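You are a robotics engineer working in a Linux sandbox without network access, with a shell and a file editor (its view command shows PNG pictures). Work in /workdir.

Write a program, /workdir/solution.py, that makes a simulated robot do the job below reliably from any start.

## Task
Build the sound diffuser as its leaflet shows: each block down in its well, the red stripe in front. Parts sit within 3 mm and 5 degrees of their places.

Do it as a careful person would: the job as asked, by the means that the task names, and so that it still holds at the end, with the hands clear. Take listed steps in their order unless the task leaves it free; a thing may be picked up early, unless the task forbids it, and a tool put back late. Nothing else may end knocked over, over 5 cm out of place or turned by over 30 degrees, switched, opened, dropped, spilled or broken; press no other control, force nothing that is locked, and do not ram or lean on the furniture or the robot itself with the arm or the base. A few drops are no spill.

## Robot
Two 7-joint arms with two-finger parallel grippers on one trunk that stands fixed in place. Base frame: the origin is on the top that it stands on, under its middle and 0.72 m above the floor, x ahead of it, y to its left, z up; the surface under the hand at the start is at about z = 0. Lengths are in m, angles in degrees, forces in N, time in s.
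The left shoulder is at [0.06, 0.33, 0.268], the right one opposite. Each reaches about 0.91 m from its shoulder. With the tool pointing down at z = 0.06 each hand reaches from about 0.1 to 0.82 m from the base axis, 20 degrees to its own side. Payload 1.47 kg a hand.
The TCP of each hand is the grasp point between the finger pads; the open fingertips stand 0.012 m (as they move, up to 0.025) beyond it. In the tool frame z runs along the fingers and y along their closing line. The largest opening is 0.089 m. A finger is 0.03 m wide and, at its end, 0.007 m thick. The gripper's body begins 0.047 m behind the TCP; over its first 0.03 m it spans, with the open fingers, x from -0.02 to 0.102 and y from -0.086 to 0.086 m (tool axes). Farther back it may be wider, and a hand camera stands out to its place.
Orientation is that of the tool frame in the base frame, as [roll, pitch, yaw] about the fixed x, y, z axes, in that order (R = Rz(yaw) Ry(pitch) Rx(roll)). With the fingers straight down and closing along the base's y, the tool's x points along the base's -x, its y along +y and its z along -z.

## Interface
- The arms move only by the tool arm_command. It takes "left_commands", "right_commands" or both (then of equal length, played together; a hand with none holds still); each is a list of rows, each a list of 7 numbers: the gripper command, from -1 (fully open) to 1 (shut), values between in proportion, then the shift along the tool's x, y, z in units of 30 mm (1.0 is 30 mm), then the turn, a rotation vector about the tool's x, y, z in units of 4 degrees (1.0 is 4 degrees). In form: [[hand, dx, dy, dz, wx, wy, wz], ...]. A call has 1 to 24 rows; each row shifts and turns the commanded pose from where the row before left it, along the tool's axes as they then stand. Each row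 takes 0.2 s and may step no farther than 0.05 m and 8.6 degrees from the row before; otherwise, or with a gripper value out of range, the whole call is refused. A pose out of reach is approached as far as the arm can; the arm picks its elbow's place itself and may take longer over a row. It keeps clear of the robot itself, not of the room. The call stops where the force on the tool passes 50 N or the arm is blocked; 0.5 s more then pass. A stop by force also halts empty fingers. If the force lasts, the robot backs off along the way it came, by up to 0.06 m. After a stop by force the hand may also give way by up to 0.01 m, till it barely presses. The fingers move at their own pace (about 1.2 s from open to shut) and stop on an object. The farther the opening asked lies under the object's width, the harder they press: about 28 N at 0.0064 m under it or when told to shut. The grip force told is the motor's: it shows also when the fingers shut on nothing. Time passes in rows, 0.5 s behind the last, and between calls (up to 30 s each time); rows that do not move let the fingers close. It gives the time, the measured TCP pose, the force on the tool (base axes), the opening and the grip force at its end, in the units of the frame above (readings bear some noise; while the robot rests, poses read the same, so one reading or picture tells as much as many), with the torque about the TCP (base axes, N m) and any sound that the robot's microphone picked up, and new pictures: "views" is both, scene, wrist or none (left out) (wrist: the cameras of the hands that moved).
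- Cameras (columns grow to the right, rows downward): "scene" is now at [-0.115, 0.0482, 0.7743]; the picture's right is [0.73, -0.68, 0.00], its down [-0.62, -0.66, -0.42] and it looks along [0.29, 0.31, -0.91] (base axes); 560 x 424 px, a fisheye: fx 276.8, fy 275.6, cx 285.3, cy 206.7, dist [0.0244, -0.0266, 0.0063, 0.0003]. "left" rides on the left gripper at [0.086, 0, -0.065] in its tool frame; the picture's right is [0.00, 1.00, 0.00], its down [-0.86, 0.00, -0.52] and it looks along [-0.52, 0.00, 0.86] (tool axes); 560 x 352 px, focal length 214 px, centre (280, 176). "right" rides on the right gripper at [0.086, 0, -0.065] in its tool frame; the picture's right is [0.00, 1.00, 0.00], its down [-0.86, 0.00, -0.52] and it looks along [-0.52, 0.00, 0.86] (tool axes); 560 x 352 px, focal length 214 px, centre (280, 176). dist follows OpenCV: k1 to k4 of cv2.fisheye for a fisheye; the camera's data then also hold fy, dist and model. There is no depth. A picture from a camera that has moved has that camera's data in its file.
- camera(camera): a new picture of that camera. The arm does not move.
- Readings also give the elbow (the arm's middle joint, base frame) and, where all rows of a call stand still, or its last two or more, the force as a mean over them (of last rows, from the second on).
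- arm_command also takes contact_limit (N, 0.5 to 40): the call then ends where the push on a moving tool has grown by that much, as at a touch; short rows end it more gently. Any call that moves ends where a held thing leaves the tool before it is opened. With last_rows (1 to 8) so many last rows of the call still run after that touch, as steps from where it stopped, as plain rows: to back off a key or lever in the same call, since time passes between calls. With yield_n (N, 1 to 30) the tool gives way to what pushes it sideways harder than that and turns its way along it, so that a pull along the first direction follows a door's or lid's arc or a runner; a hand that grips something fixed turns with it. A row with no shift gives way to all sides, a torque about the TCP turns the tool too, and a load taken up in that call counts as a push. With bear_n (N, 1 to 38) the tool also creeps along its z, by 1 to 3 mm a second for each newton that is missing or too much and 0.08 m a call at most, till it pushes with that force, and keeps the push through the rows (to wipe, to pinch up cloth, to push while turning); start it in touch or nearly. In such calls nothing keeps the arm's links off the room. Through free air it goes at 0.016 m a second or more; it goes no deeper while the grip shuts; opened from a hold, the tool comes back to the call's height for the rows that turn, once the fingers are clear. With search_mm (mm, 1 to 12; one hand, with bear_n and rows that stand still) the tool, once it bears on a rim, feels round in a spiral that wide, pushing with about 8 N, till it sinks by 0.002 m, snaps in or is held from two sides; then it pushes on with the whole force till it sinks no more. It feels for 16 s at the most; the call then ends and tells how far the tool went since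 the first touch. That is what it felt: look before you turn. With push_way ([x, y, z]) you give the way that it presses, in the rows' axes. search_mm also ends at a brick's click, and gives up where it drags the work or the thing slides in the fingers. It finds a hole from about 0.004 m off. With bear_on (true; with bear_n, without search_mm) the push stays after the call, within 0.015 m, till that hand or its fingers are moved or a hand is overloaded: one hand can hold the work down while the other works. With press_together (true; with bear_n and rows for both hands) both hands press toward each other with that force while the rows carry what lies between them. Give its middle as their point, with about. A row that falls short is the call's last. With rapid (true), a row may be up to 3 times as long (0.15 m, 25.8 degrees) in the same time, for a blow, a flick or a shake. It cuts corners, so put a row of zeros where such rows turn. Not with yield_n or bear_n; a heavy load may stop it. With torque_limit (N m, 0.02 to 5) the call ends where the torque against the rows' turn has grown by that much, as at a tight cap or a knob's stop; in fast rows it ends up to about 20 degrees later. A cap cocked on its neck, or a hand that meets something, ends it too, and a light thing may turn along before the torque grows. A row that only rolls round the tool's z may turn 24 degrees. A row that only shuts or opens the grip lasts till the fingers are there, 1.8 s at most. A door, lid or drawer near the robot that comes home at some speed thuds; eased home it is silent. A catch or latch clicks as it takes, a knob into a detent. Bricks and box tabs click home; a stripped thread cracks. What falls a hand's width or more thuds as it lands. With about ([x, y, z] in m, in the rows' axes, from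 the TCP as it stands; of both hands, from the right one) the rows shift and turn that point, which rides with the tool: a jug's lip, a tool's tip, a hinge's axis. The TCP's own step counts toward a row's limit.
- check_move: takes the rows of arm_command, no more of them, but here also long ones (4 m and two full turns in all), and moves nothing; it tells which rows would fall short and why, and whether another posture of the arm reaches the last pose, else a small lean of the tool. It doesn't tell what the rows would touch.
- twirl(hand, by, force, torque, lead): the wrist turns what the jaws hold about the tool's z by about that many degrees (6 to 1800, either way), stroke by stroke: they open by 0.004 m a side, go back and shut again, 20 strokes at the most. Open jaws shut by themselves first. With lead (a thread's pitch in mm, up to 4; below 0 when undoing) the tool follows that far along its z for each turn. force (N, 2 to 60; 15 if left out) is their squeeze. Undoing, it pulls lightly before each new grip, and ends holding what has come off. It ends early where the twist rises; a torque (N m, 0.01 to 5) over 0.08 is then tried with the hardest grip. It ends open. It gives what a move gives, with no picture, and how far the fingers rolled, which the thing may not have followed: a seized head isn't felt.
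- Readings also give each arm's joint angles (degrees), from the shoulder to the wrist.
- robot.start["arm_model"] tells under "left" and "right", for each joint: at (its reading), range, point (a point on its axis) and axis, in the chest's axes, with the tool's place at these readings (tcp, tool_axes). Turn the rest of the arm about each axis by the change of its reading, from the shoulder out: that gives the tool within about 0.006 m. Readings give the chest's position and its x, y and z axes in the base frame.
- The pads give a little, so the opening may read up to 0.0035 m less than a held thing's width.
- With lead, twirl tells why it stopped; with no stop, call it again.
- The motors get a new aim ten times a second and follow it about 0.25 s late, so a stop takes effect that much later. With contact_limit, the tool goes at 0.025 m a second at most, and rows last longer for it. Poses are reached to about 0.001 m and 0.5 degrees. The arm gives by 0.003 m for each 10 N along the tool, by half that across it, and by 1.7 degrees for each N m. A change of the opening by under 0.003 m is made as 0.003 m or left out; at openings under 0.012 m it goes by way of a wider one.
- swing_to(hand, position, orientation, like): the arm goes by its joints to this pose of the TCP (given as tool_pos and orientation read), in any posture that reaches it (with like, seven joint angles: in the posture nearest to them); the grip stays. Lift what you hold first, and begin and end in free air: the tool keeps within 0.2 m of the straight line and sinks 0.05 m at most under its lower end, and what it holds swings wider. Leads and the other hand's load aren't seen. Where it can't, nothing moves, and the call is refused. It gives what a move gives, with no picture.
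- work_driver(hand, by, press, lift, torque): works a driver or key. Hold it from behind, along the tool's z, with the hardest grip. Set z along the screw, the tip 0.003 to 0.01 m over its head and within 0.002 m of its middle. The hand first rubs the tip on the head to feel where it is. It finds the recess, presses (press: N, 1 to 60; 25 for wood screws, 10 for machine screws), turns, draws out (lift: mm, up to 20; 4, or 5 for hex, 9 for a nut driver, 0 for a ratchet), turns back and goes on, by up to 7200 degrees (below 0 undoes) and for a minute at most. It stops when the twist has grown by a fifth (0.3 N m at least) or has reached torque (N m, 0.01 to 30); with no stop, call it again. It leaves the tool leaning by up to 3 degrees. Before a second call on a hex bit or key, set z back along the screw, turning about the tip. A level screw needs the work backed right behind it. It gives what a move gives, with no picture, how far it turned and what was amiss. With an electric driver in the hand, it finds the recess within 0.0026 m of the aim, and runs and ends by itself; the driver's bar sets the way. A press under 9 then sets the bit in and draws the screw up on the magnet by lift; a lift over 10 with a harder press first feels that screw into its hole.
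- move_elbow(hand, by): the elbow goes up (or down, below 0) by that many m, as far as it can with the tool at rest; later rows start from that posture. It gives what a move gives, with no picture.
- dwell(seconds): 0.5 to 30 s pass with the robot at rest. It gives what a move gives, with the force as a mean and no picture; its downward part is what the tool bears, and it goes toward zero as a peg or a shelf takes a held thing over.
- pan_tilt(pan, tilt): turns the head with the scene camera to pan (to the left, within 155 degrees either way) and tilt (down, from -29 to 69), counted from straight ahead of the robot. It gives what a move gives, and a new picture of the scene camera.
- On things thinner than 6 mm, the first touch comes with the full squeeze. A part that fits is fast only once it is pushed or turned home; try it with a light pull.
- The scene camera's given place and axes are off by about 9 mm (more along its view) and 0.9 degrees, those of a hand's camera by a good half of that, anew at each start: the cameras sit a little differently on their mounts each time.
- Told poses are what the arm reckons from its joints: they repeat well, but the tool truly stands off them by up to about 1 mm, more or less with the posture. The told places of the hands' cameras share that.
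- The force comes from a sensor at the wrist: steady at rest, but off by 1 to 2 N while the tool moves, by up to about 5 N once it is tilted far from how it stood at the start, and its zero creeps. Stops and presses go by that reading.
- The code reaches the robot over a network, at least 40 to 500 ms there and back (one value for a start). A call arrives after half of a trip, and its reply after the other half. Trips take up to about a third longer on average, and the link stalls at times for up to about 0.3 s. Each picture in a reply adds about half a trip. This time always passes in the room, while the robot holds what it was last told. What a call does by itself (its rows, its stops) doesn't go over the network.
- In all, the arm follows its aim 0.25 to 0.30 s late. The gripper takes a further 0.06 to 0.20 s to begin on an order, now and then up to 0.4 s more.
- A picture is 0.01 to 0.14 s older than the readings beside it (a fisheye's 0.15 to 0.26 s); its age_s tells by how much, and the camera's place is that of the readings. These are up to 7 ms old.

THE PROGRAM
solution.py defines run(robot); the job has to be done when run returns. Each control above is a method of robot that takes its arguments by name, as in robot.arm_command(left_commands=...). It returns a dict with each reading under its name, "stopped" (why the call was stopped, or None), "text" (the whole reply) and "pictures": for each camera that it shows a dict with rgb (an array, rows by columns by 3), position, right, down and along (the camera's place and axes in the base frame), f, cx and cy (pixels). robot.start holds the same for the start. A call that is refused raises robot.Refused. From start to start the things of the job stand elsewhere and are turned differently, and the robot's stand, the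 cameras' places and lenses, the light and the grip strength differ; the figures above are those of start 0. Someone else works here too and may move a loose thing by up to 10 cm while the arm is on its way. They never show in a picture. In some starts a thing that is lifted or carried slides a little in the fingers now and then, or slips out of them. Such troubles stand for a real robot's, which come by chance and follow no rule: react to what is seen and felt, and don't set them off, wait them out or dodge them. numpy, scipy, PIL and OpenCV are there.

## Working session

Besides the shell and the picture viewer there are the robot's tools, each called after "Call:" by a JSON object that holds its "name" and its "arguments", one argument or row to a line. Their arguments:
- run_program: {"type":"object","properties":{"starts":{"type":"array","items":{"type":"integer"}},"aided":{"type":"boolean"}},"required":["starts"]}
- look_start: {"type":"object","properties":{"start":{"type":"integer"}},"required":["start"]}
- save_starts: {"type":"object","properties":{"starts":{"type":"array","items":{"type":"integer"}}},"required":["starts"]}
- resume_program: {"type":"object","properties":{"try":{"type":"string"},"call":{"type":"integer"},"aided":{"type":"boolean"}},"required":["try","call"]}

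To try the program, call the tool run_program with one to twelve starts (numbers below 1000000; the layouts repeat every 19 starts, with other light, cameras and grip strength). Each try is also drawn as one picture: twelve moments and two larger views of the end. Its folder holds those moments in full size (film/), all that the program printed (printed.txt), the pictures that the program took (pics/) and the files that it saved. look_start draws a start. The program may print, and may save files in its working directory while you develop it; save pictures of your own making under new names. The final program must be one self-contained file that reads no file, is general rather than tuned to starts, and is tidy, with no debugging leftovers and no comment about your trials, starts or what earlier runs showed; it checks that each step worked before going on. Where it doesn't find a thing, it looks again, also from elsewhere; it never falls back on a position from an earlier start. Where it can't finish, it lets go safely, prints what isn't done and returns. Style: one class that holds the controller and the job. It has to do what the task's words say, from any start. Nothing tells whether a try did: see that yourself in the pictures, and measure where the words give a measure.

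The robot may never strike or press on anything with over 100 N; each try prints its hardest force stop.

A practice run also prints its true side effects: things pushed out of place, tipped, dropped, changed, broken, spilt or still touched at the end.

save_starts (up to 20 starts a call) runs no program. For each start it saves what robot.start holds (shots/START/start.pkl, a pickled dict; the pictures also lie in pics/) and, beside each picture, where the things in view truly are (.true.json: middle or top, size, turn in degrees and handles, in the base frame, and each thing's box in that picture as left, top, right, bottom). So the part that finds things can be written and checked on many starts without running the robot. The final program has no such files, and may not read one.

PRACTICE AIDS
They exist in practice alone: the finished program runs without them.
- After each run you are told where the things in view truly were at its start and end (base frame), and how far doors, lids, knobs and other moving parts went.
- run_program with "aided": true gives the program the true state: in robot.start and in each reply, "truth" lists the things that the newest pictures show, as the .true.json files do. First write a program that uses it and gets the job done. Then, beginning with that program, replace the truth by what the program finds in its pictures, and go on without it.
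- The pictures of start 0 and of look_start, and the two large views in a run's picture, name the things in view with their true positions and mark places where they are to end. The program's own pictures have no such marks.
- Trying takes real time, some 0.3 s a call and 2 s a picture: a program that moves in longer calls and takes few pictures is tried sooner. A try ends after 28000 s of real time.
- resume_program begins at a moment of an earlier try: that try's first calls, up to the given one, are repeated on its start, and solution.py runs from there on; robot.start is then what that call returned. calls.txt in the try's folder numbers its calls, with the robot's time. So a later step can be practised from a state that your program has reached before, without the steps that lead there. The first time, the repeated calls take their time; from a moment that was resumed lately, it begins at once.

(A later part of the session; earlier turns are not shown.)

```bash
cd /workdir; cat src/p5_arm.py src/p6_plan.py
```

```text
    # ------------------------------------------------------------------ the arm and what it may hit

    def shoulder(self, hand=None):
        return np.add(self.arms[hand or self.hand]["point"][1], self.chest)

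    def to_polar(self, pose):
        """A tool pose about the shoulder: radius, azimuth, height, the camera's heading and two leans."""
        offset = pose[:2, 3] - self.shoulder()[:2]
        azimuth = np.arctan2(offset[1], offset[0])
        local = make_pose(rotvec=-azimuth * UP) @ pose
        lean = unit(np.cross(local[:3, 2], UP)) * lean_of(pose)
        return np.array([norm(offset), azimuth, pose[2, 3], yaw_of(make_pose(rotvec=-lean) @ local), *lean[:2]])

    def from_polar(self, polar):
        radius, azimuth, height, heading, *lean = polar
        return (make_pose([*self.shoulder()[:2], 0], azimuth * UP) @ make_pose([radius, 0, height], [*lean, 0])
                @ make_pose(rotvec=heading * UP) @ DOWNWARD)

    def arm_chain(self, angles):
        """The tool's poses and the joints' points and axes for rows of joint angles."""
        arm = self.arms[self.hand]
        frames, points, axes = np.tile(make_pose(self.chest), (len(angles), 1, 1)), [], []
        for point, axis, turns in zip(arm["point"], unit(np.array(arm["axis"])), (angles - np.radians(arm["at"])).T):
            points.append(frames[:, :3] @ [*point, 1])
            axes.append(frames[:, :3, :3] @ axis)
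            frames[:, :3, :3] = frames[:, :3, :3] @ Rotation.from_rotvec(np.outer(turns, axis)).as_matrix()
            frames[:, :3, 3] = points[-1] - frames[:, :3, :3] @ point
        tool = make_pose(arm["tcp"], Rotation.from_matrix(np.transpose(arm["tool_axes"])).as_rotvec())
        return frames @ tool, np.stack(points, axis=1), np.stack(axes, axis=1)

    def postures(self, poses):
        """Joint angles with the elbow on top for these tool poses, and which of them truly get there."""
        arm, poses = self.arms[self.hand], np.array(poses)
        low, high = np.radians(np.transpose(arm["range"]) + [[3], [-3]])
        angles = np.tile(np.radians([0, 0, 0, 100, 0, 80, 0]), (len(poses), 1))
        angles[:, [0, 6]] = np.array([self.to_polar(pose)[[1, 3]] for pose in poses]) * [1, -1] * arm["axis"][0][2]
        for _ in range(20):
            tools, points, axes = self.arm_chain(angles)
            turns = Rotation.from_matrix(poses[:, :3, :3] @ tools[:, :3, :3].swapaxes(1, 2)).as_rotvec()
            errors = np.hstack([poses[:, :3, 3] - tools[:, :3, 3], 0.3 * turns])
            if np.abs(errors).max() < 2e-4:
                break
            slopes = np.dstack([np.cross(axes, tools[:, None, :3, 3] - points), 0.3 * axes])
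            slopes[:, 2] = 0
            steps = np.linalg.solve(slopes @ slopes.swapaxes(1, 2) + 2e-4 * np.eye(7), slopes @ errors[..., None])
            angles = np.clip(angles + np.clip(steps[..., 0], -0.4, 0.4), low, high)
        stretch = norm(points[:, 5] - points[:, 1], axis=1)
        return angles, (norm(errors, axis=1) < 0.002) & (stretch < MAX_STRETCH)

    def arm_gaps(self, angles):
        """The gap between the arm's links and the leaflet for each row of joint angles."""
        if self.leaflet is None:
            return np.full(len(angles), np.inf)
        _, points, axes = self.arm_chain(angles)
        shoulder, upper_arm = points[:, 1], axes[:, 2] * np.sign(self.arms[self.hand]["axis"][0][2])
        links = [(shoulder - 0.06 * axes[:, 1], 0.16 * upper_arm, 0.0615),
                 (shoulder + 0.1 * upper_arm, 0.2 * upper_arm, 0.057),
                 (points[:, 3], points[:, 5] - points[:, 3], 0.07)]
        return np.min([point_gaps(start + share * length, self.leaflet_boxes())[:, 0] - radius
                       for start, length, radius in links for share in np.linspace(0, 1, 11)], axis=0)

    def arm_can(self, poses):
        """Whether the arm reaches all these tool poses, its links clear of the leaflet, and can stay at the last."""
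        angles, reached = self.postures(poses)
        return reached.all() and abs(angles[-1, 6]) < MAX_ROLL and self.arm_gaps(angles).min() > 0

    def fixtures(self):
        """The boxes that the hand has to keep off, apart from the blocks."""
        boxes = [TABLE_TOP] + self.leaflet_boxes(0.006)
        for turn in (0, np.pi / 4):
            boxes.append(make_box(make_pose([*self.shoulder()[:2], 0.16], turn * UP), [0.056, 0.056, 0.16]))
        return boxes + ([] if self.board is None else [self.board_box()])

    def obstacles(self, but=None):
        """The fixtures, with the table top first, and the blocks."""
        return self.fixtures() + [block for block in self.blocks if block is not but]

    @staticmethod
    def clearance(tools, parts, obstacles):
        """The least gap to the obstacles of these parts (boxes in the tool frame) at these tool poses."""
        tools = np.array(tools)
        poses, halves = stack(parts)
        poses, halves = (tools[:, None] @ poses).reshape(-1, 4, 4), np.tile(halves, (len(tools), 1))
        near = point_gaps(poses[:, :3, 3], obstacles) < norm(halves, axis=1)[:, None] + AMPLE_GAP
        if not near.any():
            return AMPLE_GAP
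        rows, nearby = near.any(axis=1), list(itertools.compress(obstacles, near.any(axis=0)))
        return min(AMPLE_GAP, box_gaps(poses[rows], halves[rows], nearby).min())

    def hand_parts(self):
        return hand_shape(self.reading[self.hand + "_opening"]) + ([] if self.held is None else [self.held])

    def skyline(self):
        """The height above which a hand meets no block, wherever they stand, and no leaflet not yet found."""
        unseen = on_sheet([0, SHEET_HEIGHT])[2] if self.leaflet is None else HEIGHTS[TEAL]
        return max([unseen] + [height_span(block)[1] for block in self.blocks])

    def rise(self, tool, parts, margin):
        """How far the tool has to go up till all these parts are above the skyline."""
        lowest = min(height_span(make_box(tool @ part.pose, part.half))[0] for part in parts)
        return max(0.0, self.skyline() + margin - lowest)

    def route(self, goal):
        """Tool poses up from here, round the shoulder and down to goal, as low as is safe; None if none is."""
        def lifted(pose):
            return shifted(pose, UP * self.rise(pose, parts, 0.015))

        here, parts = self.tool_pose(), self.hand_parts()
        ends = np.array([self.to_polar(lifted(pose)) for pose in (here, goal)])
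        detours = [[]]
        for height, radius in itertools.product((0.0, 0.25, SURVEY_HEIGHT + 0.05), (np.inf, 0.55)):
            detours.append([[np.clip(end[0], 0.3, radius), end[1], max(end[2], height), *end[3:]] for end in ends])
        for detour in detours:
            corners, poses = np.array([ends[0], *detour, ends[1]]), []
            for first, second in zip(corners, corners[1:]):
                change = np.abs(second - first)
                length = norm([change[0], change[1] * max(first[0], second[0]), change[2]])
                count = int(np.ceil(max(length / 0.042, (change[1] + change[3] + norm(change[4:])) / 0.14)))
                poses += [lifted(self.from_polar(polar)) for polar in np.linspace(first, second, count + 1)[1:]]
            checked = poses[1:] + [goal]
            if self.clearance(checked, parts, self.fixtures()) > LEAST_GAP and self.arm_can(checked):
                rising = [lifted(here)] * 2 if difference(here, lifted(here))[0] > 0.004 else []
                return rising + poses + [goal]
        return None

    # ------------------------------------------------------------------ moving

    def rows_through(self, poses, longest=0.045):
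        """Rows that take the tool from where it stands through these poses."""
        rows, last = [], self.tool_pose()
        for pose in poses:
            distance, angle = difference(last, pose)
            count = max(1, int(np.ceil(max(distance / longest, angle / 0.145))))
            shift, turn = pose[:3, 3] - last[:3, 3], rotvec_of(inv(last) @ pose)
            for index in range(count):
                axes = (last @ make_pose(rotvec=turn * index / count))[:3, :3]
                rows.append([self.grip, *(shift @ axes / count / 0.03), *(np.degrees(turn) / count / 4)])
            last = pose
        return rows

    def still_rows(self, count):
        return [[self.grip, 0, 0, 0, 0, 0, 0]] * count

    def send(self, rows, picture=False, **options):
        """Play rows, in as many calls as they need; returns why they were stopped, if they were."""
        self.set_out = self.tool_pose()
        for first in range(0, len(rows), 24):
            commands = {self.hand + "_commands": np.array(rows[first:first + 24], float).tolist()}
            views = "wrist" if picture and first + 24 >= len(rows) else "none"
            self.reading = self.robot.arm_command(**commands, views=views, **options)
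            if self.reading["stopped"]:
                break
        return self.reading["stopped"]

    def move(self, poses, picture=False):
        """Go through these poses; returns the view at the end if a picture is asked for."""
        for way in (poses, poses[-1:]):
            stopped = self.send(self.rows_through(way) + self.still_rows(2 if picture else 0), picture)
            if stopped:
                raise Trouble(stopped)
            if difference(self.tool_pose(), poses[-1])[0] < 0.005:
                return self.new_view() if picture else None
        raise Trouble("the arm fell short of its goal")

    def in_reach(self, poses):
        """Whether the robot itself finds that it can go through these poses."""
        rows = np.array(self.rows_through(poses)[:24], float).tolist()
        return "every row is in reach" in self.robot.check_move(**{self.hand + "_commands": rows})["text"]

    def joint_angles(self):
        return np.radians(self.reading[self.hand + "_joint angles"])

    def swing(self, goal):
        """Go by the joints to this pose with the elbow on top, as much higher as the hand sinks on the way."""
        for _ in range(3):
            here, parts = self.tool_pose(), self.hand_parts()
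            (upright,), (reached,) = self.postures([goal])
            way = self.arm_chain(np.linspace(self.joint_angles(), upright, 13))[0]
            way = make_pose((here - way[0])[:3, 3]) @ way
            rise = max(self.rise(pose, parts, 0.008) for pose in way)
            if reached and rise:
                self.move([shifted(here, UP * (rise + 0.006))])
                goal = shifted(goal, UP * (rise + 0.006))
            elif reached and self.clearance(way, parts, self.fixtures()) > LEAST_GAP:
                orientation = Rotation.from_matrix(goal[:3, :3]).as_euler("xyz", degrees=True).tolist()
                before = self.reading[self.hand + "_joint angles"], self.reading["time_s"]  # DEV
                self.reading = self.robot.swing_to(hand=self.hand, position=goal[:3, 3].tolist(),
                                                   orientation=orientation, like=np.degrees(upright).tolist())
                self.note(f"swing {np.round(before[0]).astype(int)} {np.round(self.reading[self.hand + '_joint angles']).astype(int)} {self.reading['time_s'] - before[1]:.1f} s {self.reading['stopped']}")  # DEV
                if self.reading["stopped"]:
                    raise Trouble(self.reading["stopped"])
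                return
        self.note(f"NO SWING {reached} {rise}")  # DEV

    def travel(self, goal, picture=False):
        """Go to a pose in short legs. The elbow drifts sideways and down, so it is put back on top between them."""
        poses = self.route(goal)
        if poses is None:
            raise Trouble("no free way to the next pose")
        legs = [poses[first:first + LEG] for first in range(0, len(poses), LEG)]
        tight = [self.arm_gaps(self.postures(leg)[0]).min() < TIGHT_GAP for leg in legs]
        if tight[-1]:
            legs, tight = legs + [[goal]], tight + [True]
        for leg, near_leaflet in zip(legs, tight):
            if abs(self.joint_angles()[2]) > (TIGHT_TWIST if near_leaflet else MAX_TWIST):
                with contextlib.suppress(self.robot.Refused):
                    self.swing(self.tool_pose())
            view = self.move(leg, picture and leg is legs[-1])
        return view

    def set_opening(self, opening):
        self.grip = grip_for(opening)
        self.send(self.still_rows(1))

    # ------------------------------------------------------------------ choosing grasps and places

    def loose_blocks(self):
        return [block for block in self.blocks if block.well is None]

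    def open_wells(self, colour):
        filled = {block.well for block in self.blocks}
        return [well for well in WELLS if self.plan[well] == colour and well not in filled]

    def seat(self, well):
        """The pose of the block that belongs in this well."""
        return self.board @ make_pose([*well_middle(well), FLOOR + HEIGHTS[self.plan[well]] / 2])

    def way_out(self, tool, held):
        """Tool poses straight up from tool, square to the closing line, till the block is above the skyline."""
        way = unit(UP - tool[2, 1] * tool[:3, 1])
        length = self.rise(tool, hand_shape(WIDTH) + ([held] if held else []), 0.02) / way[2]
        return [shifted(tool, along * way) for along in np.linspace(0, length, int(length / 0.025) + 2)]

    def free_gap(self, tool, held, play, obstacles):
        """The hand's least gap on its way to and from a block that it holds at tool; below 0 it is barred."""
        gap = self.clearance([tool], hand_shape(opening_for(held)), obstacles)
        if gap < SLIM_GAP:
            return gap
        way, block = self.way_out(tool, held), make_box(tool @ held.pose, held.half)
        sunk = box_gaps(*stack([block]), obstacles)[0] < -0.003
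        if self.clearance(way[1:], [held], list(itertools.compress(obstacles, ~sunk))) < -0.003:
            return -1.0
        return min(gap, self.clearance(way, hand_shape(opening_for(held, play)), obstacles + [block]))

    def grasps(self, block, obstacles):
        """The free ways to take a block, best first: over an end, or, unless it stands on the table, any way."""
        options, desperate = [], self.colour_due() in self.dead_ends
        for turn in CUBE_TURNS:
            over_end = turn[2, 2] != 0
            if abs((block.pose @ turn)[2, 1]) > 0.6 or (is_standing(block) and not over_end):
                continue
            depths = (GRIP_DEPTHS[block.colour] if over_end else SIDE_DEPTHS) + (LEAST_DEPTH,) * desperate
            tilts = TILTS if over_end else TILTS[np.abs(TILTS) < 0.8]
            asides = [0] if over_end and is_on_table(block) else [0, -1, 1]
            for depth, tilt, aside in itertools.product(depths, tilts, asides):
                tool = block.pose @ hold_pose(block, turn, depth, tilt, aside)
                if lean_of(tool) > MAX_LEAN or abs(self.to_polar(tool)[3]) > MAX_ROLL:
                    continue
                held = make_block(block.colour, inv(tool) @ block.pose, block.top)
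                gap, play = max((self.free_gap(tool, held, play, obstacles), play) for play in (WIDE, NARROW))
                if gap > (SLIM_GAP if desperate else LEAST_GAP):
                    slant = max(lean_of(tool), abs(tilt) if over_end else np.pi / 2 + 0.2 * lean_of(tool))
                    cost = 1.5 * slant - 15 * depth + 0.2 * abs(aside) - 50 * gap + self.pose_cost(tool)
                    options.append(Record(block=block, held=held, play=play, cost=cost,
                                          kind=(*turn[2], depth, tilt)))
        return sorted(options, key=lambda grasp: grasp.cost)

    def pose_cost(self, tool):
        """What speaks against a tool pose: a wrist rolled far, and failures near it."""
        offsets = [difference(tool, miss) for miss in self.misses]
        missed = sum(distance < 0.02 and angle < 0.3 for distance, angle in offsets)
        return missed + 0.1 * max(0.0, abs(self.to_polar(tool)[3]) - 1.8)

    def reachable(self, tool, held):
        way = self.way_out(tool, held)
        return self.arm_can([way[-1], way[len(way) // 2], tool])

    def place_in_well(self, held, obstacles, wells=None):
        """The best way to bring the held block into one of its wells: the well and the tool's pose; or None."""
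        options, least = [], SLIM_GAP if held is self.held else LEAST_GAP
        for well, turn in itertools.product(wells or self.open_wells(held.colour), upright_turns(held)):
            tool = self.seat(well) @ turn @ inv(held.pose)
            if lean_of(tool) < INSERTION_LEAN:
                gap = self.free_gap(tool, held, NARROW, obstacles)
                roll = abs(self.to_polar(tool)[3] - self.to_polar(self.tool_pose())[3])
                facing = unit(tool[:3, 0] * [1, 1, 0]) @ (self.board - tool)[:3, 3]     # the camera's side shows most
                cost = 0.1 * roll - 50 * gap - 4 * facing + self.pose_cost(tool) + self.jams.count(well)
                options += [(cost, well, tool)] if gap > least else []
        options.sort(key=lambda option: option[0])
        return next(((well, tool) for _, well, tool in options if self.reachable(tool, held)), None)

    def place_on_table(self, held, obstacles, lying=False, away_from=()):
        """The tool's pose for setting the held block down where it is easy to take again; or None."""
        room = np.minimum(point_gaps(self.spots + 0.02 * UP, obstacles[1:]).min(axis=1), 0.085)
        cost = norm(self.spots - self.board[:3, 3], axis=1) - 10 * room
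        for point in away_from:
            room *= norm(self.spots[:, :2] - point[:2], axis=1) > 0.13
        tips = [turn for turn in CUBE_TURNS if not turn[2, 2]] if lying else upright_turns(held)
        tip = min(tips, key=lambda tip: lean_of(tip @ inv(held.pose)))
        if lean_of(tip @ inv(held.pose)) > MAX_LEAN:
            return None
        least = LEAST_GAP if held is self.held else 0.006
        depth = GRIP_DEPTHS[held.colour][-1]
        by_top = [hold_pose(held, turn, depth, RIGHTING_TILT * lying) for turn in upright_turns(held)]
        again = make_block(held.colour, inv(min(by_top, key=lambda hold: lean_of(tip @ hold))))
        for index in [index for index in np.argsort(cost) if room[index] > 0.045][:25]:
            middle = self.spots[index] + UP * (WIDTH / 2 if lying else held.half[2])
            poses = [make_pose(middle, yaw * UP) @ tip for yaw in np.radians(np.arange(0, 360, 30))]
            for pose in sorted(poses, key=lambda pose: abs(abs(self.to_polar(pose @ inv(held.pose))[3]) - 1.2)):
                ways = [(pose @ inv(hold.pose), hold) for hold in (held, again)]
                if (all(self.free_gap(tool, hold, WIDE, obstacles) > least for tool, hold in ways)
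                        and all(self.reachable(tool, hold) for tool, hold in ways)):
                    return ways[0][0]
        return None

    def plan_grasp(self, blocks, goal, away_from=()):
        """The best grasp of one of these blocks by which it can go into a "well" or be left "standing" or "lying"."""
        for block in blocks:
            obstacles, tried = self.obstacles(block), set()
            for grasp in self.grasps(block, obstacles):
                if grasp.kind not in tried and self.reachable(block.pose @ inv(grasp.held.pose), grasp.held):
                    place = (self.place_in_well(grasp.held, obstacles) if goal == "well"
                             else self.place_on_table(grasp.held, obstacles, goal == "lying", away_from))
                    if place is not None:
                        return functools.partial(self.take, grasp, list(away_from))
                    tried.add(grasp.kind)
                    if len(tried) > 30:
                        break
        return None

    def press_pose(self, block, shift):
        """A pose of the shut fingers on top of a block from which they can follow this shift; or None."""
        top = block.pose[:3, 3] + UP * (1 - first_hit(block.pose[:3, 3] + UP, -UP[None], [block])[0])
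        outward, parts = make_pose(top, self.to_polar(block.pose)[1] * UP), hand_shape(0.0)
        for lean, heading in itertools.product((0, -0.4, 0.4, -0.8, 0.8), (0, 0.8, -0.8, 1.6, -1.6, 2.4, -2.4)):
            tool = (outward @ make_pose(rotvec=[0, lean, 0]) @ make_pose(rotvec=heading * UP) @ DOWNWARD
                    @ make_pose(-fingertip_reach(0.0) * UP))
            tool = shifted(tool, UP * (top[2] - height_span(make_box(tool @ parts[0].pose, parts[0].half))[0]))
            way = self.way_out(tool, None)[::-1] + [shifted(tool, share * shift) for share in np.linspace(0, 1, 7)]
            way += self.way_out(way[-1], None)
            if self.clearance(way, parts, self.obstacles(block)) > LEAST_GAP and self.arm_can(way[::3] + [tool]):
                return tool
        return None

    def plan_drag(self, blocks, blindly=False):
        """The pull on the top of one of these blocks that gains it the most room and brings it within easy reach.

        A blind pull is short; it may push neighbours and need not gain anything.
        """
        lengths, give, least = ([0.02], 0.02, -1.0) if blindly else (DRAG_LENGTHS, 0.003, 0.012)
        options = []
        for block in blocks:
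            level = block.pose[:3, np.argmin(np.abs(block.pose[2, :3]))]
            bearings = [[np.arctan2(level[1], level[0])], [yaw_of(self.board)]] + np.radians(np.arange(0, 360, 45))
            for length, bearing in itertools.product(lengths, bearings.ravel()):
                shift = apply(make_pose(rotvec=bearing * UP), [length, 0, 0])
                way = [make_box(shifted(block.pose, share * shift), block.half) for share in np.linspace(0, 1, 9)]
                gaps = box_gaps(*stack(way), self.obstacles(block))
                astray = [max(norm((self.spots - box.pose[:3, 3])[:, :2], axis=1).min(), 0.02) for box in way]
                room = np.minimum(gaps, 0.035).sum(axis=1) - 2 * np.array(astray)
                gain = room[-1] - room[0] - 0.05 * length
                if gain > least and np.all(gaps > np.clip(gaps[0], -0.007, 0) - give):
                    options.append((gain, block, shift))
        for _, block, shift in sorted(options, key=lambda option: -option[0])[:20]:
            tool = self.press_pose(block, shift)
            if tool is not None:
                return functools.partial(self.drag, block, tool, shift)
        return None

    def plan_step(self, colour):
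        """The next thing to do toward seating this colour, as a function to call; None if there is nothing."""
        def distance(block, points):
            return min(norm(block.pose[:2, 3] - point[:2]) for point in points)

        def fresh(blocks, moves=np.inf, drags=np.inf):
            return [block for block in blocks if block.moves < moves and block.drags < drags]

        loose = sorted(self.loose_blocks(), key=lambda block: distance(block, [self.shoulder()]))
        own = [block for block in loose if block.colour == colour]
        if not own:
            return None
        places = [block.pose[:3, 3] for block in own] + [self.seat(well)[:3, 3] for well in self.open_wells(colour)]
        awkward = [block for block in loose if block.colour == colour or not is_on_table(block)]
        fallen = [block for block in awkward if not is_standing(block)]
        urgent = [block for block in awkward if not is_standing(block) or distance(block, [self.shoulder()]) < 0.2]
        near = sorted((block for block in loose if block.colour != colour and distance(block, places) < 0.14),
                      key=lambda block: distance(block, places[:len(own)]))
        # The urgent ones come first, because fuller wells would be in the hand's way.
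        return (self.plan_grasp([block for block in urgent if block.colour == colour], "well")
                or self.plan_grasp(fresh(urgent, moves=4), "standing")
                or self.plan_grasp(fresh(fallen, moves=1), "lying")
                or self.plan_drag(fresh(fallen, moves=1, drags=2))
                or self.plan_grasp(own, "well")
                or self.plan_grasp(fallen, "standing")
                or self.plan_grasp(fresh(awkward, moves=2), "standing")
                or self.plan_grasp(fresh(near, moves=2), "standing", places)
                or self.plan_grasp(fresh(awkward, moves=4), "lying")
                or self.plan_drag(fresh(awkward, drags=3))
                or self.plan_grasp(fresh(near, moves=2), "lying", places)
                or self.plan_grasp(fresh(near, moves=4), "standing", places)
                or (self.plan_drag(fresh(awkward, drags=5), blindly=True) if colour in self.dead_ends else None))
```

```bash
cd /workdir; cat src/p7_job.py src/p8_dev.py; cat app.py devview.py ed.py
```

```text
    # ------------------------------------------------------------------ looking round

    def vantage(self, point, heading, height=SURVEY_HEIGHT):
        """A pose over a point, or as near to that as is easy to reach."""
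        radius, azimuth, *_ = self.to_polar(make_pose([*point[:2], 0]) @ DOWNWARD)
        return self.from_polar([np.clip(radius, 0.26, 0.6), azimuth, height, np.radians(heading), 0, 0])

    def park(self):
        """Take the hand up and to its own side, out of the other one's way."""
        heading = np.clip(self.to_polar(self.tool_pose())[3], -2.4, 2.4)
        self.travel(self.from_polar([0.33, np.sign(self.shoulder()[1]) * 0.6, SURVEY_HEIGHT + 0.05, heading, 0, 0]))

    def look_for_board(self):
        """Sightings of the board: from where the hands stand, then from further places."""
        yield max((self.spot_board([self.new_view(hand)]) for hand in HANDS), key=lambda sighting: sighting[0])
        for self.hand in HANDS:
            self.park()
        for self.hand in HANDS:
            for azimuth, heading in itertools.product((0.0, -0.7, 0.7), (-1.6, 1.6)):
                pose = self.from_polar([0.42, azimuth, SURVEY_HEIGHT + 0.04, heading, 0, 0])
                yield self.spot_board([self.travel(pose, picture=True)])
            self.park()

    def find_board(self):
        """Find the board, choose the arm that is nearer to it and park the other one."""
        self.board = next((pose for score, pose in self.look_for_board() if score > BOARD_SCORE), None)
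        if self.board is None:
            raise Trouble("the board is nowhere to be seen")
        working, self.hand = sorted(HANDS, key=lambda hand: norm(self.shoulder(hand) - self.board[:3, 3]))
        self.park()
        self.hand = working
        here = self.tool_pose()
        self.move([shifted(here, UP * max(0.0, SURVEY_HEIGHT - here[2, 3]))])
        polar = self.to_polar(self.tool_pose())
        if abs(polar[3]) > 2.4:             # the last joint tells which way round the hand is turned
            polar[3] = -2.4 * np.sign(self.joint_angles()[6] * self.arms[self.hand]["axis"][0][2])
        with contextlib.suppress(self.robot.Refused):
            self.swing(self.from_polar(polar))

    def look_round(self):
        """Views all round from above the board, and from above the places on both sides of it."""
        middle = self.board[:3, 3]
        sideways = unit(np.cross(UP, middle - self.shoulder()))
        side = 1 if self.to_polar(self.tool_pose())[3] > 0 else -1
        stations = [(middle, 135), (middle + side * 0.25 * sideways, 70), (middle, 45),
                    (middle, -45), (middle - side * 0.25 * sideways, -70), (middle, -135)]
        return [self.travel(self.vantage(point, side * heading), picture=True) for point, heading in stations]

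    def look_until(self, views, found, count):
        """Add views from ever other places round the board till found() holds; returns whether it does."""
        for _ in range(count):
            if found():
                return True
            self.stations += 1
            bearing, spread, heading = (self.stations * np.array([0.382, 0.755, 0.570])) % 1
            point = apply(self.board @ make_pose(rotvec=2 * np.pi * bearing * UP), [0.1 + 0.22 * spread, 0, 0])
            with contextlib.suppress(Trouble):
                views.append(self.travel(self.vantage(point, 300 * heading - 150), picture=True))
        return found()

    def locate_board(self, views):
        """Find the board where it was, near there or anywhere; at first that also tells where the camera sits."""
        before = self.board
        for guess, reaches in ((before, (4, 3, 2)), (before, (12, 8, 5, 3, 2)), (None, (12, 8, 5, 3, 2))):
            self.fit_board(self.spot_board(views)[1] if guess is None else guess, views, reaches)
            if self.plan is None:
                self.mount = np.eye(4)
                self.calibrate(views)
            if self.board_shows(views):
                return True
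        self.move_board(before)
        return False

    def study_leaflet(self, views):
        """Read the plan; then, knowing where the leaflet stands, calibrate from close above the board too."""
        if not self.look_until(views, lambda: self.spot_leaflet(views), 24):
            raise Trouble("the leaflet's plan cannot be read")
        side = np.sign(self.to_polar(self.tool_pose())[3])
        for heading in (90 * side, -90 * side):
            with contextlib.suppress(Trouble):
                views.append(self.travel(self.vantage(self.board[:3, 3], heading, 0.16), picture=True))
        self.calibrate(views)
        self.leaflet = self.fit_leaflet(self.leaflet, views, (3, 2))

    def mark_spots(self):
        """Places for setting blocks down: within easy reach, and among the job's things, so surely on the table."""
        points = [*apply(self.board, np.column_stack([SQUARE * BOARD_HALF, np.zeros(4)])),
                  *apply(self.leaflet, on_sheet([[-SHEET_WIDTH / 2, 0], [SHEET_WIDTH / 2, 0]])),
                  *(block.pose[:3, 3] for block in self.blocks)]
        outline = cv2.convexHull(np.float32(points)[:, :2].copy())
        grid = np.mgrid[-0.5:0.5:0.02, -0.5:0.5:0.02, 0:1].reshape(3, -1).T + self.board[:3, 3]
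        self.spots = np.array([spot for spot in grid if cv2.pointPolygonTest(outline, tuple(spot[:2]), True) > -0.01
                               and 0.24 < norm((spot - self.shoulder())[:2]) < 0.63])

    def survey(self):
        """Look at the whole job anew: the board, the blocks in it and the loose ones."""
        def all_found():
            self.spot_blocks(views)
            return all(self.count(colour) == 4 for colour in NAMES)

        views = self.look_round()
        if not self.look_until(views, lambda: self.locate_board(views), 6):
            raise Trouble("the board is not plain to see")
        if self.plan is None:
            self.study_leaflet(views)
        else:
            self.spot_leaflet(views)
        for view in views:
            self.class_pixels(view)
        for block in self.loose_blocks():
            if not self.confirm(block, views):
                self.lose(block, block.pose)
        self.spot_blocks(views)
        for block in self.blocks:
            if block.well is not None and self.looks_gone(block, views):
                self.lose(block, block.pose)
        self.look_until(views, all_found, 8)
        for block in self.blocks:
            self.judge_seat(block, views)
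        if self.spots is None:
            self.mark_spots()
        self.surveyed = True
        self.note("survey " + " ".join(f"{NAMES[k.colour][0]}{k.pose[:3,3].round(3)}{np.degrees(np.arccos(min(1, abs(k.pose[2,2])))):.0f}" for k in self.loose_blocks() if not is_on_table(k) or abs(k.pose[2,2]) < .9) + f" views {len(views)} count {len(self.blocks)}")  # DEV

    def confirm(self, block, views):
        """Check a loose block against views and correct its pose; one that is hidden is taken to be there."""
        freedom = ON_TABLE if is_on_table(block) else ANY_WAY if len(views) > 1 else SEEN_BEFORE
        pose, share, count = self.fit_block(block, block.pose, views, freedom, (6, 4, 3, 2))
        if count <= 12:
            return not self.looks_gone(block, views)
        block.pose = pose if share > 0.6 else block.pose
        return share > 0.6

    def judge_seat(self, block, views):
        """Tell by its height whether a block in a well of its colour is down; if it was felt to be, allow more."""
        limit = SEATED_WITHIN * (1 if block.well is None else 2)
        for well in self.open_wells(block.colour) if block.well is None else [block.well]:
            seat = self.seat(well)
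            if norm((block.pose - seat)[:3, 3]) < 0.007 and abs(block.pose[2, 2]) > np.cos(np.radians(10)):
                pose, share, count = self.fit_block(block, seat, views, UP_AND_DOWN, (5, 3, 2))
                self.note(f"seated {NAMES[block.colour]} {well} dz {1000*(pose[2,3]-seat[2,3]):.1f} share {share:.2f} n {count}")  # DEV
                if share > 0.6 and count > 30:
                    block.pose, block.well = (seat, well) if pose[2, 3] < seat[2, 3] + limit else (pose, None)

    def check_scene(self, view):
        """Call for a new survey if a block in this view has left its place."""
        if any(self.looks_gone(block, [view]) for block in self.blocks):
            self.surveyed = False
            self.note("SCENE " + str([(NAMES[block.colour], block.well, block.pose[:2, 3].round(2)) for block in self.blocks if self.looks_gone(block, [view])]))  # DEV

    # ------------------------------------------------------------------ taking and placing a block

    def feel_down(self, poses):
        """Go slowly through these poses; returns whether something was touched on the way."""
        return bool(self.send(self.rows_through(poses, 0.02), contact_limit=TOUCH))

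    def lift(self):
        self.move(self.way_out(self.tool_pose(), self.held)[-1:])

    def holds(self, held):
        return abs(self.reading[self.hand + "_opening"] - opening_for(held)) < 0.004

    def approach(self, block, tool):
        """Go above the tool's pose at a block and look; returns that pose as corrected, if the plan still holds."""
        hold = inv(block.pose) @ tool
        self.misses.append(tool)
        view = self.travel(self.way_out(tool, None)[-1], picture=True)
        self.misses.pop()
        if not self.confirm(block, [view]):
            self.lose(block, block.pose)
            raise Trouble(f"the {NAMES[block.colour]} block is not where it was")
        self.check_scene(view)
        distance, angle = difference(tool, block.pose @ hold)
        self.note(f"approach {NAMES[block.colour]} at {block.pose[:3,3].round(4)} moved {1000*distance:.1f} lean {np.degrees(lean_of(tool)):.0f} heading {np.degrees(self.to_polar(tool)[3]):.0f}")  # DEV
        return block.pose @ hold if self.surveyed and distance < 0.004 and angle < 0.12 else None

    def take(self, grasp, keep_away):
        """Look at a block from above, grip it and lift it; leave off if the look calls for a new plan."""
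        block, self.keep_away = grasp.block, keep_away
        self.grip = grip_for(opening_for(grasp.held, grasp.play))
        tool = self.approach(block, block.pose @ inv(grasp.held.pose))
        if tool is None:
            return
        self.note(f"take {np.round(grasp.kind, 3)} {grasp.play} cost {grasp.cost:.2f}")  # DEV
        way = [self.way_out(tool, None)[-1], tool]
        self.misses.append(tool)
        if not self.in_reach(way):
            self.note("not in reach")  # DEV
            return
        if self.feel_down(way) or difference(self.tool_pose(), tool)[0] > 0.003:
            raise Trouble("the hand did not get down to the block")
        self.set_opening(0.0)
        if not self.holds(grasp.held):
            self.set_opening(opening_for(grasp.held, grasp.play))
            raise Trouble("the fingers did not close on the block")
        self.misses.pop()
        self.forget(block)
        self.held, block.pose, block.well = block, inv(self.tool_pose()) @ block.pose, None
        self.lift()

    def drag(self, block, tool, shift):
        """Press lightly on a block with the shut fingers and pull it along, as long as they stay on it."""
        self.set_opening(0.0)
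        tool = self.approach(block, tool)
        if tool is None:
            return
        self.surveyed, self.troubles = False, self.troubles + 1
        self.feel_down([self.way_out(tool, None)[-1], shifted(tool, -0.004 * UP)])
        press = {"bear_n": TOUCH, "push_way": (-UP @ tool[:3, :3]).tolist()}
        self.send(self.still_rows(4), **press)
        start, pieces = self.tool_pose(), int(np.ceil(norm(shift) / 0.018))
        for _ in range(pieces):
            force = self.reading[self.hand + "_contact_force"]
            self.note(f"drag {shift.round(3)} at {(self.tool_pose() - tool)[:3, 3].round(4)} F {force}")  # DEV
            if self.tool_pose()[2, 3] < max(start[2, 3] - 0.006, tool[2, 3] - 0.01) or norm(force[:2]) > 2 * TOUCH:
                break
            self.send(self.rows_through([shifted(self.tool_pose(), shift / pieces)], 0.006), **press)
        block.pose, block.drags = shifted(block.pose, (self.tool_pose() - start)[:3, 3] * [1, 1, 0]), block.drags + 1
        self.lift()

    def measure_held(self, view, least=-0.003, most=MAX_SLIDE):
        """Measure how the block sits in the fingers, which it may have slid down; returns whether that is plain."""
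        if not self.holds(self.held):
            raise Trouble("the block has left the fingers")
        expected, axes, fits = view.tool @ self.held.pose, view.tool[:3, :3], []
        pads, down = apply(view.tool, 0.01 * UP), unit(view.tool[2, 1] * axes[:, 1] - UP)
        for tip in (0.0, 0.08, -0.08, 0.16, -0.16, 0.28, -0.28):
            for slide in np.arange(least, most, 0.003):
                guess = make_pose(pads, tip * axes[:, 1]) @ shifted(expected, slide * down - pads)
                pose, share, _ = self.fit_block(self.held, guess, [view], IN_HAND, (5, 3, 2), axes)
                fits.append((share - 0.1 * (tip != 0) - 0.3 * abs(tip) - 4 * abs(slide), pose))
            share, pose = max(fits, key=lambda fit: fit[0])
            if share > 0.7:
                break
        step = inv(expected) @ pose  # DEV
        self.note(f"held {(step[:3,3]*1000).round(1)} {np.degrees(rotvec_of(step)).round(1)} share {share:.2f} fits {len(fits)}")  # DEV
        self.debug = share  # DEV
        distance, angle = difference(expected, pose)
        if share > 0.5 and (distance > 0.0018 or angle > 0.03):
            self.held.pose = inv(view.tool) @ pose
        return share > 0.5

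    def height_over_seat(self, well):
        return (self.tool_pose() @ self.held.pose)[2, 3] - self.seat(well)[2, 3]

    def push_down(self, well):
        """Push the held block down, giving way to the well's walls; if it stays on the rim, feel round for them."""
        way = (-UP @ self.tool_pose()[:3, :3]).tolist()
        for attempt in range(5):
            on_rim = attempt == 2 and self.height_over_seat(well) > 0.6 * (RIM - FLOOR)
            manner = {"search_mm": 3} if on_rim else {"yield_n": 2}
            self.send(self.still_rows(10), bear_n=PUSH + attempt, push_way=way, **manner)
            self.note(f"push {well} {attempt} {on_rim} high {1000*self.height_over_seat(well):.1f} off {(((self.tool_pose() @ self.held.pose) - self.seat(well))[:2,3]*1000).round(1)} F {self.reading[self.hand+'_contact_force']} {(self.reading['stopped'] or '')[30:70]}")  # DEV
            bears = self.reading[self.hand + "_contact_force"][2] > PUSH / 2
            if not self.holds(self.held) or (bears and self.height_over_seat(well) < SEATED_WITHIN):
                return

    def insert(self, well, tool):
        """Carry the held block over its well, look, push it down and let go once it is seen to be down."""
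        name = NAMES[self.held.colour]
        board = self.board  # DEV
        view = self.travel(self.way_out(tool, self.held)[-1], picture=True)
        if not self.measure_held(view):
            raise Trouble(f"it is not plain how the {name} block sits in the fingers")
        if not self.locate_board([view]):
            self.note(f"board {np.round(self.debug, 2)}")  # DEV
            raise Trouble("the board is not where it was")
        self.note(f"board {((self.board - board)[:2,3]*1000).round(1)} {np.round(self.debug, 2)}")  # DEV
        self.check_scene(view)
        place = self.place_in_well(self.held, self.obstacles(), [well])
        if place is None or difference(place[1], tool)[0] > 0.03 or difference(place[1], tool)[1] > 0.3:
            return
        tool = place[1]
        if not self.feel_down([self.way_out(tool, self.held)[-1], shifted(tool, UP * (RIM - FLOOR + 0.008))]):
            self.feel_down([shifted(tool, UP * (RIM - FLOOR + 0.002))])
        if self.height_over_seat(well) < RIM - FLOOR + 0.01:
            self.push_down(well)
        self.send(self.still_rows(1), picture=True)
        slide = min(self.height_over_seat(well), MAX_SLIDE)         # if it is down after all
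        self.measure_held(self.new_view(), slide - (RIM - FLOOR), slide + 0.002)
        if abs(self.height_over_seat(well)) > SEATED_WITHIN:
            self.jams.append(well)
            raise Trouble(f"the {name} block did not go down into its well")
        block = self.let_go(NARROW)
        block.well, block.pose, block.top = well, self.seat(well), 1
        self.troubles = 0
        self.surveyed &= self.colour_due() is not None
        self.lift()

    def let_go(self, play):
        block, self.held = self.held, None
        opening, block.pose, block.hitches = opening_for(block, play), self.tool_pose() @ block.pose, 0
        self.blocks.append(block)
        self.set_opening(opening)
        return block

    def set_down(self, tool):
        """Stand or lay the held block on the table, unless a look shows that the place is taken."""
        pose = tool @ self.held.pose
        view = self.travel(self.way_out(tool, self.held)[-1], picture=True)
        self.measure_held(view)
        self.check_scene(view)
        self.locate_board([view])
        tool = pose @ inv(self.held.pose)
        classes = self.classes_in(make_box(make_pose([*pose[:2, 3], 0.007]), [0.03, 0.03, 0.007]), [view])
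        if np.sum(classes >= WHITE) > 0.4 * len(classes) and len(self.keep_away) < 12:
            self.keep_away = self.keep_away + [pose[:3, 3]]
            self.note("spot taken")  # DEV
            return
        if self.free_gap(tool, self.held, WIDE, self.obstacles()) < SLIM_GAP:
            return
        self.feel_down([self.way_out(tool, self.held)[-1], shifted(tool, -0.001 * UP)])
        self.note(f"set down at {pose[:3,3].round(3)} high {1000*(self.tool_pose()[2, 3] - tool[2, 3]):.1f} lean {np.degrees(lean_of(tool)):.0f}")  # DEV
        if self.tool_pose()[2, 3] > tool[2, 3] + 0.03 and self.held.hitches < 4:
            self.keep_away = self.keep_away + [pose[:3, 3]]
            raise Trouble("the block touched something on its way down")
        self.surveyed &= self.holds(self.held) and self.tool_pose()[2, 3] < tool[2, 3] + 0.004
        block = self.let_go(WIDE)
        block.pose, block.moves = pose, block.moves + 1
        block.top *= block.moves < 2
        self.lift()

    # ------------------------------------------------------------------ the job

    def colour_due(self):
        """The lowest colour that has an empty well and has not been given up."""
        return next((colour for colour in NAMES if self.open_wells(colour) and self.dead_ends.count(colour) < 4), None)

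    def pick(self):
        colour = self.colour_due()
        step = self.plan_step(colour)
        if step is None:
            self.dead_ends.append(colour)
            for block in self.blocks:
                block.top *= self.dead_ends.count(colour) < 2
            raise Trouble(f"no {NAMES[colour]} block can be taken")
        step()

    def place(self):
        """Put the held block into its well if its turn has come and it sits well in the hand; else on the table."""
        due = self.held.colour == self.colour_due() and self.held.hitches < 2
        place = self.place_in_well(self.held, self.obstacles()) if due else None
        if place is None:
            self.put_aside()
        else:
            self.insert(*place)

    def put_aside(self):
        for lying, away_from in itertools.product((False, True), (self.keep_away, [])):
            tool = self.place_on_table(self.held, self.obstacles(), lying, away_from)
            if tool is not None:
                return self.set_down(tool)
        return self.lower_here()

    def lower_here(self):
        """Lower the held block where it is till it touches something, and let go."""
        here = self.tool_pose()
        self.feel_down([shifted(here, -UP * height_span(make_box(here @ self.held.pose, self.held.half))[0])])
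        self.let_go(WIDE)
        self.surveyed = False
        self.lift()

    def back_off(self):
        """Note whether the block is still held, and go straight up."""
        if self.held is not None and not self.holds(self.held):
            back = (self.set_out - self.tool_pose())[:3, 3]
            self.lose(self.held, shifted(self.tool_pose() @ self.held.pose, unit(back) * min(norm(back), OVERRUN)))
            self.held = None
            self.set_opening(WIDTH + WIDE)
        with contextlib.suppress(Trouble):
            self.lift()

    def work(self):
        """Seat the blocks, looking round at the start, after each trouble and at the end."""
        for _ in range(MAX_STEPS):
            try:
                if self.held is not None:
                    self.place()
                elif not self.surveyed:
                    self.survey()
                elif self.colour_due() is not None:
                    self.pick()
                else:
                    return
            except (Trouble, self.robot.Refused) as trouble:
                print(f"Trying again: {trouble}.")
                self.note(f"TROUBLE {trouble}")  # DEV
                self.surveyed, self.troubles = False, self.troubles + 1
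                self.back_off()
                if self.held is not None:
                    self.held.hitches, self.held.top = self.held.hitches + 1, 0
                if self.troubles > MAX_TROUBLES:
                    return

    def build(self):
        try:
            self.find_board()
            self.work()
            for get_rid in (self.put_aside, self.lower_here):
                if self.held is not None:
                    with contextlib.suppress(Trouble):
                        get_rid()
                    self.back_off()
        except (Trouble, self.robot.Refused) as trouble:
            print(f"Stopped: {trouble}.")
        missing = {NAMES[colour]: len(self.open_wells(colour)) if self.plan else 4 for colour in NAMES}
        if any(missing.values()):
            print("Not done: " + ", ".join(f"{count} {name}" for name, count in missing.items() if count)
                  + " blocks are not in their wells.")
        elif not self.surveyed:
            print("Not done: all 16 blocks were put in, but the last check of them failed.")
        else:
            print("Done: all 16 blocks are down in their wells.")

    def note(self, text):
        self.notes.append(f"[{self.reading['time_s']:.0f}] {text}")
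from devview import *
import os, itertools
COL={'white':S.WHITE,'yellow':S.YELLOW,'brown':S.BROWN,'teal':S.TEAL}
STARTS=sorted(int(x) for x in os.listdir('shots'))
def things(s):
    T={}
    for f in glob.glob(f'shots/{s}/pics/*.true.json'):
        for t in json.load(open(f))['things']: T[(t['name'],tuple(t['centre']))]=t
    return list(T.values())
def setup(s):
    st=shot(s); T=things(s); b=mk(st); board=true_board(T)
    K=[S.make_block(COL[t['name'].split()[0]],S.make_pose(t['centre'],[0,0,np.radians(t['yaw'])])) for t in T if 'diffuser block' in t['name']]
    return st,b,board,K
def faces(b,v,K,board):
    """(colour, is top, pixels) for faces in sight"""
    eye=b.camera(v)[:3,3]; out=[]
    for k in K:
        for ax,sg in ((2,1),(0,1),(0,-1),(1,1),(1,-1)):
            n=k.pose[:3,ax]*sg; c=k.pose[:3,3]+n*k.half[ax]
            if S.unit(eye-c)@n<0.4: continue
            o=[i for i in range(3) if i!=ax]; P=np.array([c+k.pose[:3,o[0]]*k.half[o[0]]*u+k.pose[:3,o[1]]*k.half[o[1]]*w for u in(-.2,0,.2) for w in(-.2,0,.2)])
            if np.linalg.norm(c-eye)>0.5: continue
            if not b.in_sight(v,P,[x for x in K if x is not k]+[b.board_box()]+[S.make_box(v.tool@p.pose,p.half) for p in S.hand_shape(0.0887)[:-1]],0.008).all(): continue
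            out.append((k.colour,ax==2,b.project(v,P)))
    return out
if __name__=='__main__':
    D=[]
    for s in STARTS:
        st,b,board,K=setup(s); b.board=board
        for h in S.HANDS:
            v=view_of(b,st,h); rgb=cv2.GaussianBlur(v.rgb,(0,0),0.8)
            tab=(v.classes==S.TABLE)&b.covered(v,[S.make_box(board,[.4,.3,.001])],0)
            if tab.sum()<5000: continue
            grey=np.median(rgb[tab],axis=0); noise=np.median(np.abs(v.rgb-cv2.GaussianBlur(v.rgb,(0,0),1.5))[tab])
            F=[(c,t,np.median(S.sample(rgb,px[None])[0],axis=0),np.mean(S.sample(v.all_classes,px[None],cv2.INTER_NEAREST)==c)) for c,t,px in faces(b,v,K,board)]
            D.append(dict(s=s,h=h,grey=grey,noise=noise,F=F,p=np.percentile(rgb[tab][:,1],[5,95,99.5])))
    pickle.dump(D,open('tmp/app.pkl','wb'))
import sys, pickle, json, glob, importlib, types, numpy as np, cv2
np.set_printoptions(precision=4,suppress=True,linewidth=160)
def build():
    src=''.join(open(f).read() for f in sorted(glob.glob('/workdir/src/p[0-9]*.py')))
    open('/workdir/main.py','w').write(src)
    sys.path.insert(0,'/workdir'); import main; return main
S=build()
PAL=np.array([[40,0,40],[150,150,150],[60,60,60],[0,0,255],[255,255,255],[0,200,255],[30,70,130],[160,160,0]],np.uint8)
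def mk(start): return S.DiffuserBuilder(types.SimpleNamespace(start=start))
def view_of(b,r,hand):
    b.reading=r; return b.new_view(hand)
def bgr(v): return np.ascontiguousarray(v.rgb[:,:,::-1].astype(np.uint8))
def draw_box(b,v,im,box,col=(0,255,0),k=1):
    import itertools
    C=np.array(list(itertools.product([-1,1],repeat=3))); uv=(b.project(v,S.apply(box.pose,C*box.half))+0.5)*k-0.5
    for i in range(8):
        for j in range(i):
            if np.abs(C[i]-C[j]).sum()==2 and np.abs(uv[[i,j]]).max()<5000: cv2.line(im,tuple((uv[i]*16).astype(int)),tuple((uv[j]*16).astype(int)),col,1,cv2.LINE_AA,4)
def grid(ims,cols):
    h=max(i.shape[0] for i in ims); w=max(i.shape[1] for i in ims); M=np.zeros(((len(ims)+cols-1)//cols*h,cols*w,3),np.uint8)
    for k,i in enumerate(ims): M[k//cols*h:k//cols*h+i.shape[0],k%cols*w:k%cols*w+i.shape[1]]=i
    return M
def shot(s): return pickle.load(open(f'/workdir/shots/{s}/start.pkl','rb'))
def logof(run): return pickle.load(open((glob.glob(f'/workdir/runs/{run}/log.pkl')+glob.glob(f'/workdir/runs/{run}*/log.pkl'))[0],'rb'))
def from_log(run):
    L=logof(run); b=mk(L[0][2]); R=[r for n,k,r in L[1:] if isinstance(r,dict) and r.get('pictures')]
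    b.hand=list(R[0]['pictures'])[0]
    return b,R,L
def true_things(R):
    T={}
    for r in R:
        for t in r.get('truth',[]): T[(t['name'],tuple(np.round(t['centre'],2)))]=t
    return list(T.values())
def true_board(T):
    tb=[t for t in T if t['name']=='diffuser board'][-1]; y=np.radians(tb['yaw'])
    return S.make_pose([*(np.array(tb['centre'][:2])+0.012*np.array([np.sin(y),-np.cos(y)])),0],[0,0,y])
def draw_matches(b,v,im,ms,k,tol=1.5):
    for m in ms:
        for p,e,f in zip(b.project(v,m.points),m.error,m.found):
            cv2.circle(im,tuple(((p+0.5)*k).astype(int)),1,(0,255,0) if f and abs(e)<tol else ((0,255,255) if f else (0,0,255)),-1)
def block_errors(b,T):
    out=[]
    for k in b.blocks:
        C=[t for t in T if t['name'].startswith(S.NAMES[k.colour]+' diffuser')]
        t=min(C,key=lambda t:np.linalg.norm(k.pose[:3,3]-t['centre'])); d=(k.pose[:3,3]-t['centre'])*1000
        a=(np.degrees(S.yaw_of(k.pose))-t['yaw']+45)%90-45
        out.append((S.NAMES[k.colour][0],d,a,np.degrees(np.arccos(min(1,abs(k.pose[2,2])))),getattr(k,'share',0)))
    return out
def plot_top(b,k=900,extra=()):
    c=b.board[:2,3]; im=np.full((int(.7*k),int(.9*k),3),120,np.uint8)
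    f=lambda P:np.stack([(c[1]-P[...,1]+.45)*k,(c[0]-P[...,0]+.35)*k],-1).astype(np.int32)
    import itertools
    C=np.array(list(itertools.product([-1,1],repeat=3)))
    if b.spots is not None:
        for p in f(b.spots): cv2.circle(im,tuple(p),1,(0,255,0),-1)
    for x in b.fixtures()[1:]+b.blocks: cv2.fillConvexPoly(im,cv2.convexHull(f(S.apply(x.pose,C*x.half))),PAL[getattr(x,'colour',2)].tolist())
    for x in extra: cv2.polylines(im,[cv2.convexHull(f(S.apply(x.pose,C*x.half)))],True,(255,0,255))
    return im
import copy
from replay import snaps
def at(L,rec,key='state',i=None):
    b=mk(L[0][2]); vars(b).update(copy.deepcopy(rec[key])); b.reading=L[rec['i'] if i is None else i][2]; return b
def true_held(b,r):
    C=[t for t in r.get('truth',[]) if t['name'].startswith(S.NAMES[b.held.colour]+' diffuser')]
    p=(b.tool_pose()@b.held.pose)[:3,3]
    return min(C,key=lambda t:np.linalg.norm(p-t['centre'])) if C else None
def sub(f,a,b):
    f='/workdir/src/'+f; s=open(f).read(); assert s.count(a)==1,(f,a,s.count(a)); open(f,'w').write(s.replace(a,b))
def between(f,a,b,new):
    f='/workdir/src/'+f; s=open(f).read(); i=s.index(a); j=s.index(b,i) if b else len(s); open(f,'w').write(s[:i]+new+s[j:])
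H,I,SEE,FIND,ARM,PLAN,JOB='p1_head.py p2_init.py p3_see.py p4_find.py p5_arm.py p6_plan.py p7_job.py'.split()
```

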